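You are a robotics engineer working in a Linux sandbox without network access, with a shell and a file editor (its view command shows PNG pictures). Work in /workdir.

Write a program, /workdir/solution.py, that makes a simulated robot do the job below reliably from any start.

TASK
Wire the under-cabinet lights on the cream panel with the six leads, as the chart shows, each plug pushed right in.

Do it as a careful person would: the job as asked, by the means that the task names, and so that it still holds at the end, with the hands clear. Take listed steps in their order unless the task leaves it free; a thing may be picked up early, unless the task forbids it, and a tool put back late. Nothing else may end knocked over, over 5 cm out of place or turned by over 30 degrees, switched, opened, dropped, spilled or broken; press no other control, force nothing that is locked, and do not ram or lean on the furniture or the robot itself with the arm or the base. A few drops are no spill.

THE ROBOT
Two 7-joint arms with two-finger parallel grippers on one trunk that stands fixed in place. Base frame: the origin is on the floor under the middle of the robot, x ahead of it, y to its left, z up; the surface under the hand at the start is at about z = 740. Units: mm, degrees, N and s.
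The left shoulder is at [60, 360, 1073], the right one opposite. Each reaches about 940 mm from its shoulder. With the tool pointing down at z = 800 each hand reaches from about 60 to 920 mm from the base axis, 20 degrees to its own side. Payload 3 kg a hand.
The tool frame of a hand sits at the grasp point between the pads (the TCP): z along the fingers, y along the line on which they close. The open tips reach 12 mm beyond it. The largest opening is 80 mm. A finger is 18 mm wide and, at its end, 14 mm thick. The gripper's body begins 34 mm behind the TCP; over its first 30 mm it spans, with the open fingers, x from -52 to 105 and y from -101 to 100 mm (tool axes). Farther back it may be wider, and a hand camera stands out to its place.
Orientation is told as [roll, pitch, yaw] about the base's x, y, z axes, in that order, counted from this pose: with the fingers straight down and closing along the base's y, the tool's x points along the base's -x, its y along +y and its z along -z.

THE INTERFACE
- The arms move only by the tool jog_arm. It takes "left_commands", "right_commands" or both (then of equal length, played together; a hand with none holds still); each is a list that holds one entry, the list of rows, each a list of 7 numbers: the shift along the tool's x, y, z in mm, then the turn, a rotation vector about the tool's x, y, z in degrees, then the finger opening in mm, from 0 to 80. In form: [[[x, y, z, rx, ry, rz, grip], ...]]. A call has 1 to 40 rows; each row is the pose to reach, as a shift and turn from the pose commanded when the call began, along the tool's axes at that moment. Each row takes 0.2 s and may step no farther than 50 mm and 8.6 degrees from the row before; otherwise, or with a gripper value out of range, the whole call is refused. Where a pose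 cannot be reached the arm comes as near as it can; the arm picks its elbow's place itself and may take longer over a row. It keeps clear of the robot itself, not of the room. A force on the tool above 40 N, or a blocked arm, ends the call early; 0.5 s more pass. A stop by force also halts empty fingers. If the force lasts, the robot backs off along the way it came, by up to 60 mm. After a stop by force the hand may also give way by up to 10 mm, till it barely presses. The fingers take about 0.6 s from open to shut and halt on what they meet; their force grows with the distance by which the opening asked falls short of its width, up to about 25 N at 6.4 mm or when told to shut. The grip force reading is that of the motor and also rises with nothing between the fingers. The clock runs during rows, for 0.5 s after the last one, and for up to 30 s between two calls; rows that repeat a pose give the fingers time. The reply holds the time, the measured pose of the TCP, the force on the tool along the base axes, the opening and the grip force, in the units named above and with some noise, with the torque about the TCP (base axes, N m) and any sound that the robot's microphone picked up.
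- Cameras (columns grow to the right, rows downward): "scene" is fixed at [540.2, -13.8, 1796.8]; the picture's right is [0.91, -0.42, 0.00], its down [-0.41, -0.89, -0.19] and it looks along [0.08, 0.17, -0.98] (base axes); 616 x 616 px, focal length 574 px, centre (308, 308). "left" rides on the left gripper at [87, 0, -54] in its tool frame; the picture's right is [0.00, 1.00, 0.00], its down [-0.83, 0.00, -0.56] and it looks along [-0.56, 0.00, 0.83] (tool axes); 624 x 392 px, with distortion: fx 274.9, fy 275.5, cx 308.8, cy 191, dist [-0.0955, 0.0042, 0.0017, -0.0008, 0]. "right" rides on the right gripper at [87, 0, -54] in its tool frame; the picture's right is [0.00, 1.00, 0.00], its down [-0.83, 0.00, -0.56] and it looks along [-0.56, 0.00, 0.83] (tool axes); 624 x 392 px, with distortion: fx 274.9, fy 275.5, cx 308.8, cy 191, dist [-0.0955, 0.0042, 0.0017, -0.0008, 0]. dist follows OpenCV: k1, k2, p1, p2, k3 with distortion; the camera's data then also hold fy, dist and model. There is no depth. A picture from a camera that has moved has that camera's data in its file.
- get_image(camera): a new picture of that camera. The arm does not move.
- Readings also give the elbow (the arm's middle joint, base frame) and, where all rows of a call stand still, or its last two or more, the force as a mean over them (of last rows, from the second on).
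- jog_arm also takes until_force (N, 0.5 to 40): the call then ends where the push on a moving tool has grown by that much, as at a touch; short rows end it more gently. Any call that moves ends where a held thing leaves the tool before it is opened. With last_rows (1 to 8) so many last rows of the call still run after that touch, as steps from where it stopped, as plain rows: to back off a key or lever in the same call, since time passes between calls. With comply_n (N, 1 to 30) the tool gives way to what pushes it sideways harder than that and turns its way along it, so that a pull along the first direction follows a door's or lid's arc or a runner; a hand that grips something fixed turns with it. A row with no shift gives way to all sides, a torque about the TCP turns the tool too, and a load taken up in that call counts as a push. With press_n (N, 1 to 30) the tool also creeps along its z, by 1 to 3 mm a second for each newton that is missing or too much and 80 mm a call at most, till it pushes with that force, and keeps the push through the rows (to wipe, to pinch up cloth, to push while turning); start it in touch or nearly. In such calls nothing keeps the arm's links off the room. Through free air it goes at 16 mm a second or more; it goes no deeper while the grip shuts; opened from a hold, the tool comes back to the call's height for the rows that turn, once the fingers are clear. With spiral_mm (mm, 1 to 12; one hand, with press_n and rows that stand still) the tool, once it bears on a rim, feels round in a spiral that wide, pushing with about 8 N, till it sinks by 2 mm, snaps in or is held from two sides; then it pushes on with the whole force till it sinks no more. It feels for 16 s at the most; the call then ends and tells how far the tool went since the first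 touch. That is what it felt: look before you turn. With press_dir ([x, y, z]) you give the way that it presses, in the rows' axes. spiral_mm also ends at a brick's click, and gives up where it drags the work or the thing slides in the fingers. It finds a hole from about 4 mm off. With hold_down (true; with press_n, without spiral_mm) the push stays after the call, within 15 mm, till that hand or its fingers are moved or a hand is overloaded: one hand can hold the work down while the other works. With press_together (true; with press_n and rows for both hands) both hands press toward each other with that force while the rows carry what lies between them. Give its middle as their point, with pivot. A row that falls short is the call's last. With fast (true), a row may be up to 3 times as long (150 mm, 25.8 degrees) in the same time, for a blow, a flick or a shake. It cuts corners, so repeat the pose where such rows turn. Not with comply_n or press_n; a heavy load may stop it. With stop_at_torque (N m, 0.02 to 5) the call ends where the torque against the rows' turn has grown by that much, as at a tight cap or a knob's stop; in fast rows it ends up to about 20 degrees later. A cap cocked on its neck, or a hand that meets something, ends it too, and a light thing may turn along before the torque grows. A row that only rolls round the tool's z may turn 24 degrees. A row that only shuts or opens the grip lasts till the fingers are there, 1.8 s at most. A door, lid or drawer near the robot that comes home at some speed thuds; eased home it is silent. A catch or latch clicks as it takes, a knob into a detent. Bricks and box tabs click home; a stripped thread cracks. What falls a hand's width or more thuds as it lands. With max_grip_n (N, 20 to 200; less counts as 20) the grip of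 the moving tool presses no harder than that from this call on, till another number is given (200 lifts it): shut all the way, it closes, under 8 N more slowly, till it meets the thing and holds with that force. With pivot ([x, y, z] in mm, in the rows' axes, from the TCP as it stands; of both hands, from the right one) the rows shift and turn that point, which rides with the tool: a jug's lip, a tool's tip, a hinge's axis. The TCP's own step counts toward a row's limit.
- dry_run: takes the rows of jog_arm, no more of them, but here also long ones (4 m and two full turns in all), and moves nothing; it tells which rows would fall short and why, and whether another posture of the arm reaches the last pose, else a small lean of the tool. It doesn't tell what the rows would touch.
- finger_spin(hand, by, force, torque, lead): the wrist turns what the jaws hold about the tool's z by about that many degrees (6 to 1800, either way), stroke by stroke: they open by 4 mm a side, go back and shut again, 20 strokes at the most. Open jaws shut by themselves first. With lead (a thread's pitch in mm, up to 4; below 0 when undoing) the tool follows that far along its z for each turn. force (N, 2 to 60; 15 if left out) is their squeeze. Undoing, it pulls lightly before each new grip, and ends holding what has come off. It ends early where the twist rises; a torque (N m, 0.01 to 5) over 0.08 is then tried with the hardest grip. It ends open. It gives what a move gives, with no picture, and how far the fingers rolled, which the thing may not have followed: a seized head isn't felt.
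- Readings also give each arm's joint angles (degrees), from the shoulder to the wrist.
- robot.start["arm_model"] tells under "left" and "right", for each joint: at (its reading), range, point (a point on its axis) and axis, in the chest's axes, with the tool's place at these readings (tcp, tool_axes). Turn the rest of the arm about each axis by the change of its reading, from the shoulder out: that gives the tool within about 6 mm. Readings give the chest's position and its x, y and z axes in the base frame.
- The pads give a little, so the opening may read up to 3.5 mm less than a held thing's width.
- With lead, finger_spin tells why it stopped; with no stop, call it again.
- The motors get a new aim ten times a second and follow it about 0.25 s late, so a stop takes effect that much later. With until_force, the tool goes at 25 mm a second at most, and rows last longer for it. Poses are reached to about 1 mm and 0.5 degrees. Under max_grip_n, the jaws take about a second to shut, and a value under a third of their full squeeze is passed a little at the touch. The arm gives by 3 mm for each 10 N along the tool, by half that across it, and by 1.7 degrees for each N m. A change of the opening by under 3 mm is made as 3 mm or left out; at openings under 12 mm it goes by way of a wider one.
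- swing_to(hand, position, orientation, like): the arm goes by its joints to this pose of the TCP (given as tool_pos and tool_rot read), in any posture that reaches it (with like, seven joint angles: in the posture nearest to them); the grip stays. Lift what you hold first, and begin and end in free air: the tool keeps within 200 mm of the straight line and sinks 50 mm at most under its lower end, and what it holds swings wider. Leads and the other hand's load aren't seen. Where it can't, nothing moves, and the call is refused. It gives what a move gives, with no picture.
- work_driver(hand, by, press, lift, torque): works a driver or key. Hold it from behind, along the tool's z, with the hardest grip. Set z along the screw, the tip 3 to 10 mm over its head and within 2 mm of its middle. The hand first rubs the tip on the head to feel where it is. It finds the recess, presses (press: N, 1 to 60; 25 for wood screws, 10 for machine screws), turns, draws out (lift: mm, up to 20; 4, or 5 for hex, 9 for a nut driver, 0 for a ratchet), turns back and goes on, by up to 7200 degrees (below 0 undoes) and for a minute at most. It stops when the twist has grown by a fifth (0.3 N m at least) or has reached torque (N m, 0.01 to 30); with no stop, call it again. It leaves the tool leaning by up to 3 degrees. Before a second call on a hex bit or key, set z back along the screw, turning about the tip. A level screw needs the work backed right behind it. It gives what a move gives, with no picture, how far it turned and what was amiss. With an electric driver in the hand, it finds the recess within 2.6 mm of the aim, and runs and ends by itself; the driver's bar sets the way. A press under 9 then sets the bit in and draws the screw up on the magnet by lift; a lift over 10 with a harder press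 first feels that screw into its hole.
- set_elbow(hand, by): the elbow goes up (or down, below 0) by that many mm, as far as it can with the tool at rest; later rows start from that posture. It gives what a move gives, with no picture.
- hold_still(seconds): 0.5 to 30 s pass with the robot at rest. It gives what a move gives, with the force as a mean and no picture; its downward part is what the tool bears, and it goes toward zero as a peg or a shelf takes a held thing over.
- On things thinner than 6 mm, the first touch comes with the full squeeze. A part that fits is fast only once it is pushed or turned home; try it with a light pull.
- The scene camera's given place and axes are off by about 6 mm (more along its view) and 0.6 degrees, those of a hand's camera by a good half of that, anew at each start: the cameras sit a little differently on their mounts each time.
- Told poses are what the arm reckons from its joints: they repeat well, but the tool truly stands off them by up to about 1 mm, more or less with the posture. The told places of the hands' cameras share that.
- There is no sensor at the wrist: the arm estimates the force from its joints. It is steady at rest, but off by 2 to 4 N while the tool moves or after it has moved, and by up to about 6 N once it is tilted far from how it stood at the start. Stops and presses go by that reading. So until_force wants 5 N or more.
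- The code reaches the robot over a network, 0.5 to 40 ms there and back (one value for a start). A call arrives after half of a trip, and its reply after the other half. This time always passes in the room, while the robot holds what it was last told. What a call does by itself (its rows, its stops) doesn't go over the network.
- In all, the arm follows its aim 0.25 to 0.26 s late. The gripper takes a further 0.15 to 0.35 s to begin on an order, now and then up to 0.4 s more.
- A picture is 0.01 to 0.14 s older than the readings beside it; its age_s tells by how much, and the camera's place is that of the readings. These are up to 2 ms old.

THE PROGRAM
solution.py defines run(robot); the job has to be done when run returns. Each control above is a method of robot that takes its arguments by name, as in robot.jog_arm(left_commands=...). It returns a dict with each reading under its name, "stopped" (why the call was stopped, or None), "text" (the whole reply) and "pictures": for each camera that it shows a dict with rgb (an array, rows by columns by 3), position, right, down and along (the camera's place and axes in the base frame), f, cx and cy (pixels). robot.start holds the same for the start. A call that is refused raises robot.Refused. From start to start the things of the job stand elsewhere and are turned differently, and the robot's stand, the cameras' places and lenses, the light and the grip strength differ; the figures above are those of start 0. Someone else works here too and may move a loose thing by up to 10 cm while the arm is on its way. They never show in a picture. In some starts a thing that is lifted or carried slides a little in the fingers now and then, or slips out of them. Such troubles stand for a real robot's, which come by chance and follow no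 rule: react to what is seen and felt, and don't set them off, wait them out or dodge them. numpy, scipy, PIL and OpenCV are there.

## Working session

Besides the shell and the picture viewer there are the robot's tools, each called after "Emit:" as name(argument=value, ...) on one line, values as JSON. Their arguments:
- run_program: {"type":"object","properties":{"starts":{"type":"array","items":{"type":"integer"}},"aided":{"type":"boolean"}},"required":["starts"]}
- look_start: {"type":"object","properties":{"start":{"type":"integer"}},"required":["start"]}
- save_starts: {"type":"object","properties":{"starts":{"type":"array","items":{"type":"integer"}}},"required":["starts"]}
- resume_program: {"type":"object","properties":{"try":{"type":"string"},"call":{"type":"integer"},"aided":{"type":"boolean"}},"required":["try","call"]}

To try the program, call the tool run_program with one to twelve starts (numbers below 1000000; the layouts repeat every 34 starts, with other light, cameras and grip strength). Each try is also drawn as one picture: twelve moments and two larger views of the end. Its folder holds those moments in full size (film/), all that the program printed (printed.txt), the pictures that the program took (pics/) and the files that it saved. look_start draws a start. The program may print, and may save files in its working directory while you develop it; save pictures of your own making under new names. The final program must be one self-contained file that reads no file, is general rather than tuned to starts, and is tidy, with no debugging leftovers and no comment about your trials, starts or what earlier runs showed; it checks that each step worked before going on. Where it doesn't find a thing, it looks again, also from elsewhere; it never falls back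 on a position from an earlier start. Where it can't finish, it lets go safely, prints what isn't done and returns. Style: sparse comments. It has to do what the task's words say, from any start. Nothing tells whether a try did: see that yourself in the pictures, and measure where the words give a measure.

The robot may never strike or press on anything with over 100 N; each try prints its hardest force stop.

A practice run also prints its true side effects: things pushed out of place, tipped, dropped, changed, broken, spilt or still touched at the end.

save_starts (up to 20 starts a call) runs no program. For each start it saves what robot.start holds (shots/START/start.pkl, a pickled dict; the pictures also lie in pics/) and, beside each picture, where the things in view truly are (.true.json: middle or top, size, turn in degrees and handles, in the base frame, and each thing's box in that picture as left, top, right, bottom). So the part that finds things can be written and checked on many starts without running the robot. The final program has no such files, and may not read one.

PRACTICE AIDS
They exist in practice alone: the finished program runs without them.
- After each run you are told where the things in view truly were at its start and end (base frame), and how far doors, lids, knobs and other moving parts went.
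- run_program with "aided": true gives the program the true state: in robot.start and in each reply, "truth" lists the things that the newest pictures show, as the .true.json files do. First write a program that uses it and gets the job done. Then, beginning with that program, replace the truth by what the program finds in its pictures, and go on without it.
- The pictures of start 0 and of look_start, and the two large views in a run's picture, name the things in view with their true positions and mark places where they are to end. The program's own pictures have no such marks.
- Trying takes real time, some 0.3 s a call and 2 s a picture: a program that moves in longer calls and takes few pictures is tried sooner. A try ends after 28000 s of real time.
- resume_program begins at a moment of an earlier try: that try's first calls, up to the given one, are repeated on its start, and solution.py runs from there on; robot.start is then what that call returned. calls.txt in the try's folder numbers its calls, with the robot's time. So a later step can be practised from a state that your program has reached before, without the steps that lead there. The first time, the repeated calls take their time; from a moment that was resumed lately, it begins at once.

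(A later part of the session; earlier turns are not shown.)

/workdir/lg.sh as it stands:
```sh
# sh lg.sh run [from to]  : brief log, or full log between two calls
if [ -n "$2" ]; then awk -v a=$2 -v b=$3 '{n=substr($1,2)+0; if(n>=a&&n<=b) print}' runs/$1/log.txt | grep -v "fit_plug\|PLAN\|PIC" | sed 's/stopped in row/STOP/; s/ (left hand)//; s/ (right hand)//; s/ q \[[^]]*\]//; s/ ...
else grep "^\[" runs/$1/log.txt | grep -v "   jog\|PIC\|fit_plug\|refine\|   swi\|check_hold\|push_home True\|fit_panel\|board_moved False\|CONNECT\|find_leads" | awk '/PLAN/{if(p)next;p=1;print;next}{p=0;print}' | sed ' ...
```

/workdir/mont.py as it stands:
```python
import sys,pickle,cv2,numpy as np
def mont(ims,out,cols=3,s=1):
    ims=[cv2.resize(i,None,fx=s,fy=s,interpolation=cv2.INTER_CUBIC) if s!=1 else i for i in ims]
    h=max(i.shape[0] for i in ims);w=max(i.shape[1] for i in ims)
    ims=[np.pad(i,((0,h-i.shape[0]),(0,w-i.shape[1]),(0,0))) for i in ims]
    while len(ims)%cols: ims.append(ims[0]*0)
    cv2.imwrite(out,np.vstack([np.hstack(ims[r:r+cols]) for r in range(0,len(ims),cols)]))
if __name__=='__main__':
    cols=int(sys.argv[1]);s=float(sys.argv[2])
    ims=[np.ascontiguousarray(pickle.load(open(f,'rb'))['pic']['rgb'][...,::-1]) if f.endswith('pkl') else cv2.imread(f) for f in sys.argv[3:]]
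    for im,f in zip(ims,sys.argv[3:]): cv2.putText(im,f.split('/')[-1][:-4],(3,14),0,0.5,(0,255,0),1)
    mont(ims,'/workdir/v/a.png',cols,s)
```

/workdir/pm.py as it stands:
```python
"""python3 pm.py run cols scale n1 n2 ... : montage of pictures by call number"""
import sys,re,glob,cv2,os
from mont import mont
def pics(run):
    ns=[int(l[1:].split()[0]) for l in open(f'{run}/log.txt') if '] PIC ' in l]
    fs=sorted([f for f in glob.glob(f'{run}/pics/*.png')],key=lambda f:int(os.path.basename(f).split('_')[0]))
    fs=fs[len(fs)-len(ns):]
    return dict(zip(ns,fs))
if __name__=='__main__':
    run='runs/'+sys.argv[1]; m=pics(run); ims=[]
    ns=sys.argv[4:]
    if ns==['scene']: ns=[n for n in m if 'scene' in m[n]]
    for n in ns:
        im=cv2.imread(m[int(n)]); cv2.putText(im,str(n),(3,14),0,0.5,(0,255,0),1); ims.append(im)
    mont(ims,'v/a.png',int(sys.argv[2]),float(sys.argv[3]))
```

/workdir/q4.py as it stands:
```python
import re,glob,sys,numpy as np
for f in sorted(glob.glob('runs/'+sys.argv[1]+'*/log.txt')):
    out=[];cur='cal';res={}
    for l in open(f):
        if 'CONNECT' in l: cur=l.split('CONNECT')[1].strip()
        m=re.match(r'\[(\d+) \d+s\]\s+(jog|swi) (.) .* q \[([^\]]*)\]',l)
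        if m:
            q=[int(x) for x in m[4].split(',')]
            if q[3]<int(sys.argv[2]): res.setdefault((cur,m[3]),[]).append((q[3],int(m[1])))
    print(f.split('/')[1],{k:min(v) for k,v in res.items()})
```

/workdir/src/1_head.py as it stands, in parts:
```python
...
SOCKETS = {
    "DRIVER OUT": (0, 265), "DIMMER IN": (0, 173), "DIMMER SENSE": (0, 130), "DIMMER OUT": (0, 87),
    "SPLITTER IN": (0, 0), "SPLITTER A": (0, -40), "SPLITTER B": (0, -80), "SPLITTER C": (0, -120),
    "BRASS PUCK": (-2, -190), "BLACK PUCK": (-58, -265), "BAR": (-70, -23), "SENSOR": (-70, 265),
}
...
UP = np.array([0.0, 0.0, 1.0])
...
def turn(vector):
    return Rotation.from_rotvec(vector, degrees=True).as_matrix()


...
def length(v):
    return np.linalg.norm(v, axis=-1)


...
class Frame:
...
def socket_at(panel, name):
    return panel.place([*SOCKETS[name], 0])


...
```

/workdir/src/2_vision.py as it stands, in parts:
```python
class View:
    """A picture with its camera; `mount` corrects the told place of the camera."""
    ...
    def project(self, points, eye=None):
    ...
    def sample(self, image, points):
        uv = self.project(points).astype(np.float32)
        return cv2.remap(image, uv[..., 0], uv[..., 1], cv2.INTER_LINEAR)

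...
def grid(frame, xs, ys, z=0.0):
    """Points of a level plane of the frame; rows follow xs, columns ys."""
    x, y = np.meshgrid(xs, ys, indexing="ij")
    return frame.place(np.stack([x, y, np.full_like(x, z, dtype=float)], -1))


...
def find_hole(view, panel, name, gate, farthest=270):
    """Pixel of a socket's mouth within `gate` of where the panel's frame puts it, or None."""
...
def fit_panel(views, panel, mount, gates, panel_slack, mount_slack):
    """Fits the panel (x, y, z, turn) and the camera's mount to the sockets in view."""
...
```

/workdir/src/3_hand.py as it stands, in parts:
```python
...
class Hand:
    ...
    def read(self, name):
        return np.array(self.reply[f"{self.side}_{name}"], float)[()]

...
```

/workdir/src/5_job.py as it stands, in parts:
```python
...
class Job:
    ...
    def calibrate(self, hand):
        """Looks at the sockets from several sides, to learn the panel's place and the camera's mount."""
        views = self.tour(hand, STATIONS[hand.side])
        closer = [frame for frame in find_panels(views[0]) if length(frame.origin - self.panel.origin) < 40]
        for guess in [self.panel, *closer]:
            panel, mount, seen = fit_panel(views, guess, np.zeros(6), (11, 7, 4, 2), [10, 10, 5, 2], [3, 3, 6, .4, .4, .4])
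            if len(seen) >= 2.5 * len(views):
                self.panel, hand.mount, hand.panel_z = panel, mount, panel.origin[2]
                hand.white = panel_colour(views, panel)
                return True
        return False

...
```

```bash
cd /workdir; cat runs/035_start11[67]/printed.txt; grep -h "board_moved" runs/035_start117/log.txt | awk '{print $4,$5,$6,$7,$8,$9}' | tr '\n' ';' | cut -c1-1500; echo; python3 q4.py 035 42; grep -h "fit_panel" runs/035_start116/log.txt | head -2; sh lg.sh 035_start117 | grep -v "PLAN\|HEIGHT\|locate\|INSERT\|press True" | cut -c1-120
```

```text
False [804. 136. 779.] 0.00 (0.2);False [804. 136. 779.] 0.00 (0.2);False [804. 136. 779.] 0.00 (0.2);False [804. 136. 779.] 0.00 (0.2);False [804. 136. 779.] 0.00 (0.2);False [804. 136. 779.] 0.00 (0.2);False [804. 136. 779.] 0.00 (0.2);False [804. 136. 779.] 0.00 (0.2);False [804. 136. 779.] 0.00 (0.2);False [804. 136. 779.] 0.00 (0.2);False [804. 136. 779.] 0.00 (0.2);False [804. 136. 779.] 0.00 (0.2);False [804. 136. 779.] 0.00 (0.2);False [804. 136. 779.] 0.00 (0.2);False [804. 136. 779.] 0.00 (0.2);False [804. 136. 779.] 0.00 (0.2);False [804. 136. 779.] -0.25 (0.2);False [804. 136. 779.] 0.00 (0.2);False [804. 136. 779.] 0.00 (0.2);False [804. 136. 779.] 0.00 (0.2);False [804. 136. 779.] 0.00 (0.2);False [804. 136. 779.] 0.00 (0.2);False [804. 136. 779.] 0.00 (0.2);False [804. 136. 779.] 0.00 (0.2);False [804. 136. 779.] 0.00 (0.2);False [804. 136. 779.] 0.00 (0.2);False [804. 136. 779.] 0.00 (0.2);False [804. 136. 779.] 0.00 (0.2);False [804. 136. 779.] 0.00 (0.2);False [804. 136. 779.] 0.00 (0.2);False [804. 136. 779.] 0.00 (0.2);False [804. 136. 779.] 0.00 (0.2);False [804. 136. 779.] 0.00 (0.2);False [804. 136. 779.] 0.00 (0.2);False [804. 136. 779.] 0.00 (0.2);False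 [804. 136. 779.] 0.00 (0.2);False [804. 136. 779.] 0.00 (0.2);False [804. 136. 779.] 0.00 (0.2);

035_start116 {('cal', 'l'): (40, 11)}
035_start117 {}
[15 24s] fit_panel [813.2 133.2 776.1] -0.20 [2.32, 0.44, 3.3, -0.34, 0.02, -0.08] 22  (1.8)
[28 46s] fit_panel [816.5 135.7 778.7] -0.13 [-0.19, -0.29, -0.66, -0.05, -0.3, 0.42] 14  (1.0)
[44 64s] plan_move 37.3 [675.6 64.6 753.9] yaw 90.0 90, back=15, skew=0 (0.2)
[81 131s] DONE SPLITTER C lean/side/z [0.2 0.1 0.7] real 163
[121 189s] DONE SPLITTER B lean/side/z [1.2 1.3 1. ] real 265
[129 199s] plan_move 17.9 [ 616.3 -106.9 754.3] yaw -154.0 90, back=15, skew=0 (0.4)
[181 273s] DONE BRASS PUCK lean/side/z [ 2. -0.9 1.2] real 428
[188 280s] plan_move 16.0 [ 634.7 -166.6 754.2] yaw -148.0 90, back=15, skew=0 (0.3)
[235 346s] DONE BLACK PUCK lean/side/z [ 1.8 -2.7 0.9] real 534
[243 356s] plan_move 28.0 [587.1 64.8 753.9] yaw 87.0 90, back=15, skew=0 (0.2)
[280 413s] DONE SPLITTER A lean/side/z [1.7 0.6 0.3] real 638
[285 417s] plan_move 7.8 [576.8 3.2 753.7] yaw -172.0 90, back=15, skew=0 (0.4)
[334 488s] DONE BAR lean/side/z [ 0.5 1.2 -0.7] real 759
[341 496s] plan_move 18.2 [625.5 499.9 753.6] yaw 90.0 90, back=15, skew=0 (0.7)
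[395 585s] DONE SPLITTER IN lean/side/z [ 0.5 -0.2 0.4] real 963
[400 589s] plan_move 8.7 [572.7 55. 752.3] yaw -175.0 el 0.0 roll 90.0 90, back=15, skew=0 (0.6)
[451 662s] DONE DIMMER OUT lean/side/z [-0.3 -0.4 -0.8] real 1114
[490 720s] DONE DRIVER OUT lean/side/z [2. 0.9 1.9] real 1210
[528 779s] DONE DIMMER IN lean/side/z [-2.1 -0.3 0.6] real 1311
[535 788s] plan_move 2.7 [593. 482.6 754.2] yaw 105.0 90, back=15, skew=0 (0.9)
[585 862s] DONE SENSOR lean/side/z [0.8 0.9 1.2] real 1434
[592 870s] plan_move 12.0 [605.7 186. 754.2] yaw -136.0 70, back=15, skew=0 (1.7)
[643 946s] DONE DIMMER SENSE lean/side/z [ 0. 0.2 -0.9] real 1569
[655 958s] inspect set() (1.0)
```

```bash
cd /workdir && for r in runs/03[1345]*; do grep -h "fit_panel" $r/log.txt | head -2 | sed 's/.*fit_panel//; s/(.*//' | tr '\n' '|' | sed "s/^/${r#runs/}/; s/  */ /g"; echo; done | cut -c1-190; grep -v fit_plug runs/035_start116/log.txt | sed -n 1,16p | cut -c1-140
```

```text
031_start15 [813.9 134.4 778.5] -0.06 [1.72, 0.79, 12.28, -0.24, 0.21, 0.18] 24 | [816. 134.9 779.2] 0.17 [-0.12, 1.77, -1.74, 0.36, 0.33, -0.05] 13 |
031_start20 [813.8 135.4 778.4] -0.00 [-4.86, 0.1, 1.08, -0.14, -0.23, -0.14] 23 | [814.9 134.4 779.5] 0.15 [4.28, -3.63, -7.02, -0.36, -0.11, 0.09] 13 |
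031_start24 [815.5 133.5 779.3] -0.03 [-3.37, 1.92, -2.73, 0.01, -0.02, -0.35] 23 | [817.5 134.7 779. ] -0.23 [1.68, 1.75, 9.66, -0.45, 0.64, 0.12] 15 |
031_start25 [813.9 185.9 777.8] -0.01 [-1.97, 1.65, 4.75, 0.13, -0.21, 0.35] 22 | [815.2 183.7 779.9] 0.09 [0.52, 0.23, 0.76, -0.21, -0.4, -0.05] 18 |
031_start26 [813.9 134.6 779.1] -0.07 [-0.45, 1.51, 1.14, -0.49, -0.08, 0.08] 24 | [815.5 132.8 779.2] -0.03 [-1.47, 1.11, -4.83, -0.04, 0.39, -0.1] 13 |
031_start27 [815.7 184. 778.5] 0.06 [-0.99, 1.1, 2.48, 0.15, -0.12, 0.14] 23 | [815.8 186.2 779.8] -0.16 [-0.2, 1.64, 3.84, 0.02, -0.18, 0.02] 19 |
031_start28 [814.7 135.8 779.1] 0.15 [2.8, -0.72, -4.31, 0.33, 0.18, -0.25] 25 | [815.3 132.3 778.7] 0.13 [-2.52, 3.79, -2.97, -0.13, -0.19, 0.03] 13 |
031_start29 [814.2 134.9 778.8] 0.12 [-1.36, 3.52, -6.37, -0.48, -0.5, -0.01] 26 | [815.5 134. 778.9] 0.26 [-1.86, -1.72, -2.97, -0.3, 0.17, -0.06] 13 |
031_start30 [814.8 134. 779.1] -0.05 [0.52, 1.28, 8.64, -0.2, -0.14, 0.02] 27 | [813.9 134.3 778.7] 0.02 [1.22, -1.95, -9.05, -0.13, 0.06, -0.19] 13 |
031_start31 [815.6 135.6 778.4] 0.04 [6.12, -0.39, 6.5, -0.14, -0.05, -0.45] 24 | [813.3 134.8 781.5] -0.06 [-0.25, 4.77, -11.89, -0.19, -0.03, 0.09] 14 |
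031_start32 [814.3 133.4 778.1] -0.04 [0.22, -0.99, -7.34, -0.09, 0.11, -0.33] 26 | [816.2 134.8 778.6] 0.10 [-0.19, -3.05, 1.73, -0.08, 0.21, -0.13] 14 |
031_start33 [815.1 135.6 779. ] -0.13 [-2.07, 0.72, -0.46, 0.09, -0.18, 0.04] 25 | [814.2 134.2 779.7] -0.29 [1.94, -0.15, 2.18, -0.06, 0.12, 0.11] 15 |
033_start100 [814.8 134.1 777.6] -0.08 [3.17, -1.67, -3.1, -0.09, 0.23, -0.0] 24 | [815.8 135.3 777.8] -0.03 [-0.83, -0.55, -2.34, -0.59, 0.44, 0.29] 13 |
033_start101 [814.5 135.6 778.9] 0.14 [0.37, 1.09, -4.71, -0.3, 0.17, -0.08] 24 | [814.8 132.6 780.2] 0.25 [-1.37, 2.76, -1.81, -0.07, 0.05, -0.07] 12 |
033_start102 [834.7 127. 779. ] 1.22 [0.0, 0.0, 0.0, 0.0, 0.0, 0.0] 0 [] | [815. 134.4 779.1] 0.06 [2.53, -0.25, 0.14, -0.07, 0.45, -0.13] 25 |
033_start103 [815.6 135. 778.3] 0.15 [3.51, 0.64, -8.74, 0.18, -0.4, -0.2] 25 | [815.7 135.8 779.6] -0.13 [-2.15, 2.27, 3.62, -0.19, -0.12, 0.3] 15 |
033_start104 [815.3 135.7 778.6] -0.06 [0.08, -0.57, 7.84, 0.02, -0.03, -0.04] 25 | [814. 134.6 779.1] -0.13 [1.57, -1.58, 6.22, -0.28, -0.21, -0.29] 15 |
033_start105 [814.2 134.8 778.6] -0.05 [1.55, 2.18, -1.98, 0.28, 0.33, -0.05] 29 | [814.9 133.5 779.6] -0.11 [0.56, 2.02, -3.01, -0.16, 0.43, 0.41] 13 |
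033_start106 [814.9 185.8 778.7] 0.13 [1.83, 0.62, 0.36, -0.13, 0.32, 0.19] 24 | [814. 183. 779.] 0.21 [-0.33, 1.86, 0.45, -0.31, 0.04, -0.03] 19 |
033_start107 [815. 136.3 778.5] 0.04 [-0.09, -0.19, -4.05, -0.04, 0.11, 0.06] 25 | [814.2 133.3 779.1] 0.02 [2.63, 1.93, -2.07, -0.19, 0.24, 0.2] 14 |
033_start108 [815.6 134.6 778.6] 0.03 [1.2, -0.83, -4.99, 0.22, -0.04, 0.03] 25 | [813.2 137.1 778. ] 0.12 [1.58, -2.87, -5.7, -0.35, 0.34, -0.24] 13 |
033_start109 [816. 132.8 779.4] 0.06 [0.94, 1.32, 5.34, -0.1, 0.22, 0.09] 25 | [814.3 136.3 779.8] 0.15 [-2.32, 3.49, -2.67, -0.45, 0.05, -0.2] 13 |
033_start110 [814.6 134.6 779. ] 0.10 [-2.68, 2.48, -1.52, 0.06, 0.06, -0.12] 25 | [816.2 134.1 779.7] 0.12 [0.42, -0.52, 6.96, 0.06, 0.31, 0.18] 15 |
033_start111 [815.7 184.4 779.2] 0.01 [-3.75, -1.79, -0.62, 0.24, -0.05, 0.01] 24 | [816.6 186.5 779.5] -0.08 [1.28, -1.97, 3.21, 0.24, -0.36, 0.01] 19 |
034_start112 [815.2 135.3 779.1] 0.08 [-1.11, 0.64, -4.42, -0.45, 0.32, 0.19] 23 | [814.7 134.9 779.3] -0.30 [-3.21, 0.79, -4.47, 0.25, 0.18, 0.34] 13 |
034_start113 [814.7 133.6 777.7] -0.24 [-1.96, -1.75, -1.64, 0.06, -0.08, -0.31] 26 | [816.1 135.5 779.5] 0.16 [-1.7, 2.21, 0.43, 0.21, -0.07, -0.34] 14 |
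034_start114 [815.3 135.6 778.1] -0.15 [1.66, 2.25, 3.02, 0.06, 0.04, 0.35] 26 | [813.5 135.3 778.4] 0.01 [0.78, -0.67, 4.88, -0.03, -0.13, -0.35] 15 |
034_start115 [815.2 134.4 779.5] -0.08 [-1.02, 0.05, 3.59, 0.32, -0.16, -0.18] 24 | [813.7 134.9 779.5] -0.28 [-0.17, -0.26, -7.01, -0.17, -0.08, 0.17] 13 |
034_start116 [814.1 134.2 775.5] -0.50 [4.42, -0.1, 4.86, -0.62, -0.3, 0.11] 20 | [816. 135.7 779.3] -0.05 [-0.18, 0.26, -1.13, -0.02, -0.24, 0.37] 14 |
034_start117 [815.3 133.7 778.9] 0.01 [1.43, -1.94, 2.24, -0.01, 0.25, 0.04] 25 | [817.4 135.7 779.3] -0.12 [-1.18, -0.44, -4.04, 0.01, 0.02, 0.16] 13 |
034_start118 [815.9 135.5 778.8] 0.04 [2.71, 1.23, 2.34, -0.21, -0.04, -0.33] 23 | [814.3 135.6 779. ] -0.10 [-0.59, 1.5, -2.05, -0.32, 0.18, 0.08] 14 |
034_start119 [794.7 115. 779. ] 1.22 [0.0, 0.0, 0.0, 0.0, 0.0, 0.0] 0 [] | [815.5 134. 778.8] 0.17 [-1.02, 0.32, -2.62, 0.22, 0.26, 0.17] 23 |
035_start116 [813.2 133.2 776.1] -0.20 [2.32, 0.44, 3.3, -0.34, 0.02, -0.08] 22 | [816.5 135.7 778.7] -0.13 [-0.19, -0.29, -0.66, -0.05, -0.3, 0.42] 14 |
035_start117 [815.2 133.8 778.9] 0.02 [1.24, -1.83, 2.23, 0.03, 0.31, 0.01] 25 | [818.2 135.5 779.3] -0.38 [-0.51, 0.06, -4.01, 0.14, -0.25, 0.33] 13 |
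[1 1s]    jog l 3  [429.4, 430.1, 1000.4] [-0.1, 0.0, -0.1] F [0.9, 3.1, 0.4] o 80.0 q [-3, -25, -8, 155, -4, 50, -7]   
[2 4s]    jog r 10  [430.2, -429.4, 1000.2] [0.0, 0.0, 0.0] F [-0.6, 1.4, 0.9] o 80.0 q [13, -27, -24, 155, -14, 50, 0]   
[3 4s] PIC scene
[4 7s]    swi l 0 {'hand': 'left', 'position': [620.0, 200.0, 1000.0], 'orientation': [0, 0, 0], 'like': [15.945395900922854, 8.915541591777
[5 9s]    jog l 6  [773.8, 231.9, 894.4] [-0.2, 0.1, 0.0] F [-0.1, 1.3, -2.6] o 80.0 q [12, 42, -2, 82, 2, 56, 9]   
[6 9s] PIC left
[7 13s]    jog l 15  [798.8, 379.9, 858.8] [0.0, 34.9, 89.8] F [1.3, -0.4, -0.5] o 80.0 q [-8, 54, -2, 70, 39, 69, 62]   
[8 13s] PIC left
[9 17s]    jog l 17  [784.4, 266.1, 889.8] [0.2, -30.2, 0.1] F [1.0, 1.8, -2.8] o 80.0 q [13, 36, -6, 107, -7, 8, 15]   
[10 17s] PIC left
[11 21s]    jog l 16  [791.8, 113.3, 858.3] [-0.1, 22.1, -90.1] F [0.4, 1.1, -1.9] o 80.0 q [20, 69, 9, 40, -29, 82, -59]   
[12 21s] PIC left
[13 24s]    jog l 10  [814.0, 106.3, 888.8] [-0.1, -38.4, -90.0] F [1.2, 1.0, 0.3] o 80.0 q [-12, 63, 40, 66, 3, 52, -85]   
[14 24s] PIC left
[15 24s] PIC scene
[15 24s] board_moved False [824. 136. 779.] 0.00 (0.2)
```

```bash
cd /workdir && cat > cal.py <<'E'
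import pickle,sys,glob,json
exec(''.join(open(f).read() for f in sorted(glob.glob('src/[0-9]*.py'))))
from PIL import Image
from pm import pics
from multiprocessing import Pool
np.set_printoptions(suppress=True,precision=1,linewidth=200)
def load(f):
    j=json.load(open(f[:-4]+'.json')); j['rgb']=np.array(Image.open(f).convert('RGB')); return j
def one(run):
    m=pics(run); out=[]
    for e in [e for e in pickle.load(open(run+'/ev.pkl','rb')) if e[0]=='panel' and len(e[1])>3 and np.any(e[3])][:2]:
        truth=np.array([815,135 if e[2][0][1]<160 else 185,779]); row=[]
        for zs in (5,0.5,0.2,0.1):
            views=[View(load(m[n])) for n in e[1]]
            p,mount,seen=fit_panel(views,Frame(truth+[3,-3,0],turn(UP*.5)),np.zeros(6),(11,7,4,2),[10,10,zs,2],[3,3,6,.4,.4,.4])
            res=[length(v.project(socket_at(p,s))-uv) for v in views for s in SOCKETS if (uv:=find_hole(v,p,s,2)) is not None]
            row.append([*(p.origin-truth),np.sqrt(np.mean(np.square(res)))])
        out.append(row)
    return run,out
if __name__=='__main__':
    runs=sorted(glob.glob('runs/03[135]*'))
    with Pool(4) as P: R=P.map(one,runs)
    A=np.array([r for _,o in R for r in o]); print(np.round(np.sqrt((A**2).mean(0)),2).tolist()); print(np.abs(A).max(0))
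    for run,o in R:
        for r in o:
            if abs(r[0][2])>1.2: print(run,np.round(r,2).tolist())
E
nproc; time python3 cal.py
```

```text
2
[[1.03, 1.13, 0.75, 0.35], [1.02, 1.12, 0.52, 0.34], [1.01, 1.13, 0.28, 0.36], [1.01, 1.12, 0.11, 0.4]]
[[3.2 2.7 2.9 1. ]
 [3.2 2.8 2.  0.8]
 [3.1 2.8 0.9 0.9]
 [3.1 2.8 0.3 1.3]]
runs/031_start31 [[-1.66, -0.19, 2.54, 0.46], [-1.61, -0.01, 1.01, 0.47], [-1.83, 0.29, 0.25, 0.57], [-1.82, 0.32, 0.07, 0.61]]
runs/033_start100 [[-0.2, -0.94, -1.35, 0.26], [-0.2, -0.93, -1.27, 0.27], [-0.2, -0.81, -0.89, 0.37], [-0.13, -0.46, -0.28, 0.71]]
runs/035_start116 [[-1.85, -1.8, -2.9, 1.0], [-1.62, -1.35, -2.05, 0.81], [-1.29, -1.98, -0.88, 0.87], [-1.32, -1.99, -0.26, 1.29]]
real	3m5.906s
user	5m43.070s
sys	0m1.247s
```

```bash
cd /workdir && cat > cal2.py <<'E'
import sys
exec(open('cal.py').read().split('def one')[0])
run='runs/035_start116'; m=pics(run)
e=[e for e in pickle.load(open(run+'/ev.pkl','rb')) if e[0]=='panel'][0]
views=[View(load(m[n])) for n in e[1]]
print({k:v for k,v in load(m[e[1][0]]).items() if k!='rgb'})
p,mount,seen=fit_panel(views,Frame([818,132,779],turn(UP*.5)),np.zeros(6),(11,7,4,2),[10,10,5,2],[3,3,6,.4,.4,.4])
for v in views:
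    print([(s[-5:],uv.round().tolist(),(v.project(socket_at(p,s))-uv).round(1).tolist()) for s in SOCKETS if (uv:=find_hole(v,p,s,4)) is not None])
E
python3 cal2.py; python3 pm.py 035_start116 3 0.8 6 8 10 12 14
```

```text
{'position': [686.9, 231.4, 948.1], 'right': [-0.0, 1.0, -0.0037], 'down': [0.8279, 0.002, 0.5609], 'along': [0.5609, -0.003, -0.8279], 'f': 274.9, 'cx': 308.8, 'cy': 191.0, 'fy': 275.5, 'dist': [-0.0955, 0.0042, 0.0017, -0.0008, 0], 'model': 'radial', 'age_s': 0.029}
[('R OUT', [513.0, 201.0], [-0.6, -0.1]), ('ER IN', [403.0, 200.0], [-0.1, -0.0]), ('SENSE', [348.0, 200.0], [0.0, -0.0]), ('R OUT', [292.0, 200.0], [0.0, 0.0]), ('ER IN', [181.0, 199.0], [-0.1, 0.1]), ('TER A', [133.0, 198.0], [-0.2, 0.1]), ('BAR', [122.0, 113.0], [-0.1, -0.2]), ('ENSOR', [551.0, 118.0], [-0.9, 0.0])]
[('ER IN', [281.0, 140.0], [-0.5, -0.2]), ('R OUT', [282.0, 12.0], [-0.4, -0.2])]
[('R OUT', [508.0, 115.0], [0.9, -0.1]), ('ER IN', [370.0, 110.0], [1.0, 0.0]), ('SENSE', [299.0, 109.0], [1.1, 0.0]), ('R OUT', [229.0, 109.0], [0.9, 0.0]), ('ER IN', [98.0, 113.0], [0.5, 0.1]), ('TER A', [47.0, 117.0], [0.3, 0.1]), ('ENSOR', [588.0, 21.0], [0.4, -0.3])]
[('R OUT', [345.0, 39.0], [0.3, 3.2]), ('ER IN', [341.0, 193.0], [-0.3, 2.2]), ('BAR', [228.0, 229.0], [0.2, 1.3])]
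[('TER A', [303.0, 64.0], [-0.5, 0.1]), ('TER B', [304.0, 109.0], [-0.4, 0.2]), ('TER C', [305.0, 139.0], [-0.3, 0.1]), ('BAR', [150.0, 43.0], [0.3, -0.3])]
```

View /workdir/v/a.png

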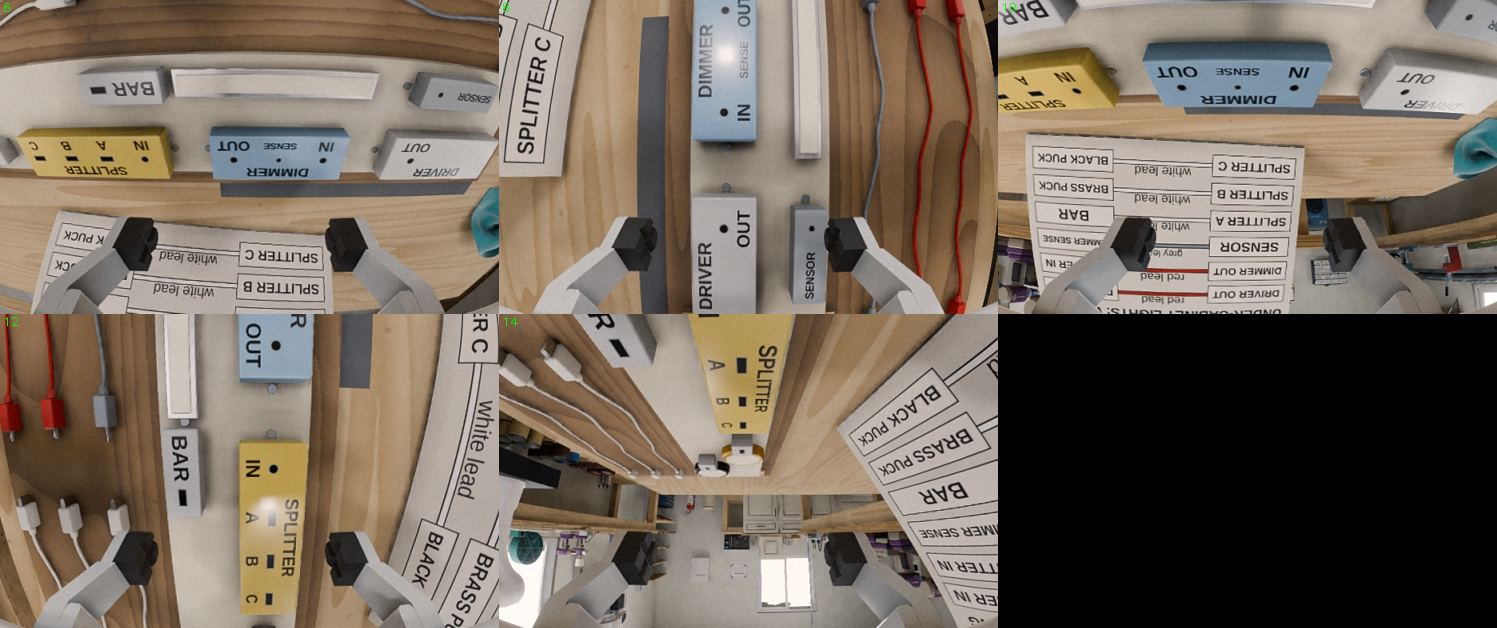

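```bash
cd /workdir && sed -i 's/(11, 7, 4, 2), \[10, 10, 5, 2\]/(11, 7, 4, 2), [10, 10, 0.3, 2]/' src/5_job.py && cat > drops.py <<'E'
import sys
exec(open('cal.py').read().split('def one')[0])
import re
from mont import mont
ims=[]
for run in sorted(glob.glob('runs/'+sys.argv[1]+'*')):
    m=pics(run); e=[e for e in pickle.load(open(run+'/ev.pkl','rb')) if e[0]=='panel' and len(e[1])>3][-1]; P=Frame(*e[2]); cur=''
    for l in open(run+'/log.txt'):
        if 'CONNECT' in l: cur=l.split('CONNECT')[1].strip()
        if '] DROP' in l:
            n=int(l[1:].split()[0])+1; v=View(load(m[n]))
            im=v.sample(v.rgb,grid(P,np.arange(170,-300,-1.5),np.arange(450,-450,-1.5),-24)).astype(np.uint8)[...,::-1].copy()
            cv2.putText(im,run[-3:]+' '+cur+' '+l.split()[3],(3,14),0,0.5,(0,255,0),1); ims.append(im)
mont(ims,'v/a.png',3,1.0)
E
python3 drops.py 034; for r in runs/034*; do echo $r; grep -h "DROP\|TROUBLE\|DONE" $r/log.txt | awk '/DROP/{d=1} d' | cut -d']' -f2 | cut -c1-28 | sed 's/TROUBLE//; s/lean.*//' | uniq -c | awk '{$1=$1};1' | tr '\n' ';' | cut -c1-420; echo; done
```

```text
runs/034_start112
1 DROP 0.54 [ 725.2 -140.9 8;1 dropped;1 DONE BLACK PUCK;1 DONE SPLITTER A;1 DROP 0.93 [741.1 121.2 877.;1 dropped;1 DONE BAR;1 DONE SPLITTER IN;1 DROP 1.08 [804.5 225.7 857.;1 dropped;2 no room to take the;1 a red plug was not;1 the fingers closed;

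runs/034_start113
1 DROP 0.80 [ 745. -140.6 8;1 dropped;1 DONE BLACK PUCK;1 DONE SPLITTER A;1 DROP 1.19 [745.9 121.8 840.;1 dropped;1 DONE BAR;1 DONE SPLITTER IN;1 the plug is no long;1 DONE DIMMER OUT;1 DONE DRIVER OUT;1 DROP 0.81 [782.6 307.3 872.;1 dropped;1 no room to take the;1 a red plug was not;

runs/034_start114
1 DROP 0.87 [797.5 106.4 876.;1 dropped;3 a white plug was no;

runs/034_start115
1 DROP 1.05 [803.8 134.4 869.;1 dropped;1 DONE SPLITTER IN;9 no room to take the;

runs/034_start116
1 DROP 1.10 [814.3 21.8 852.;1 dropped;2 the plug did not go;

runs/034_start117
1 DROP 0.35 [732.6 -66.6 876.;1 dropped;1 DONE BRASS PUCK;2 the plug is out of;1 DROP 0.81 [ 734.1 -132. 8;1 dropped;2 the fingers met som;

runs/034_start118
1 DROP 1.05 [813.5 -65.2 865.;1 dropped;3 a white plug was no;

runs/034_start119
1 DROP 0.82 [785.2 134.3 878.;1 dropped;1 DROP 0.80 [782.5 134.9 875.;1 dropped;3 a red plug was not;
```

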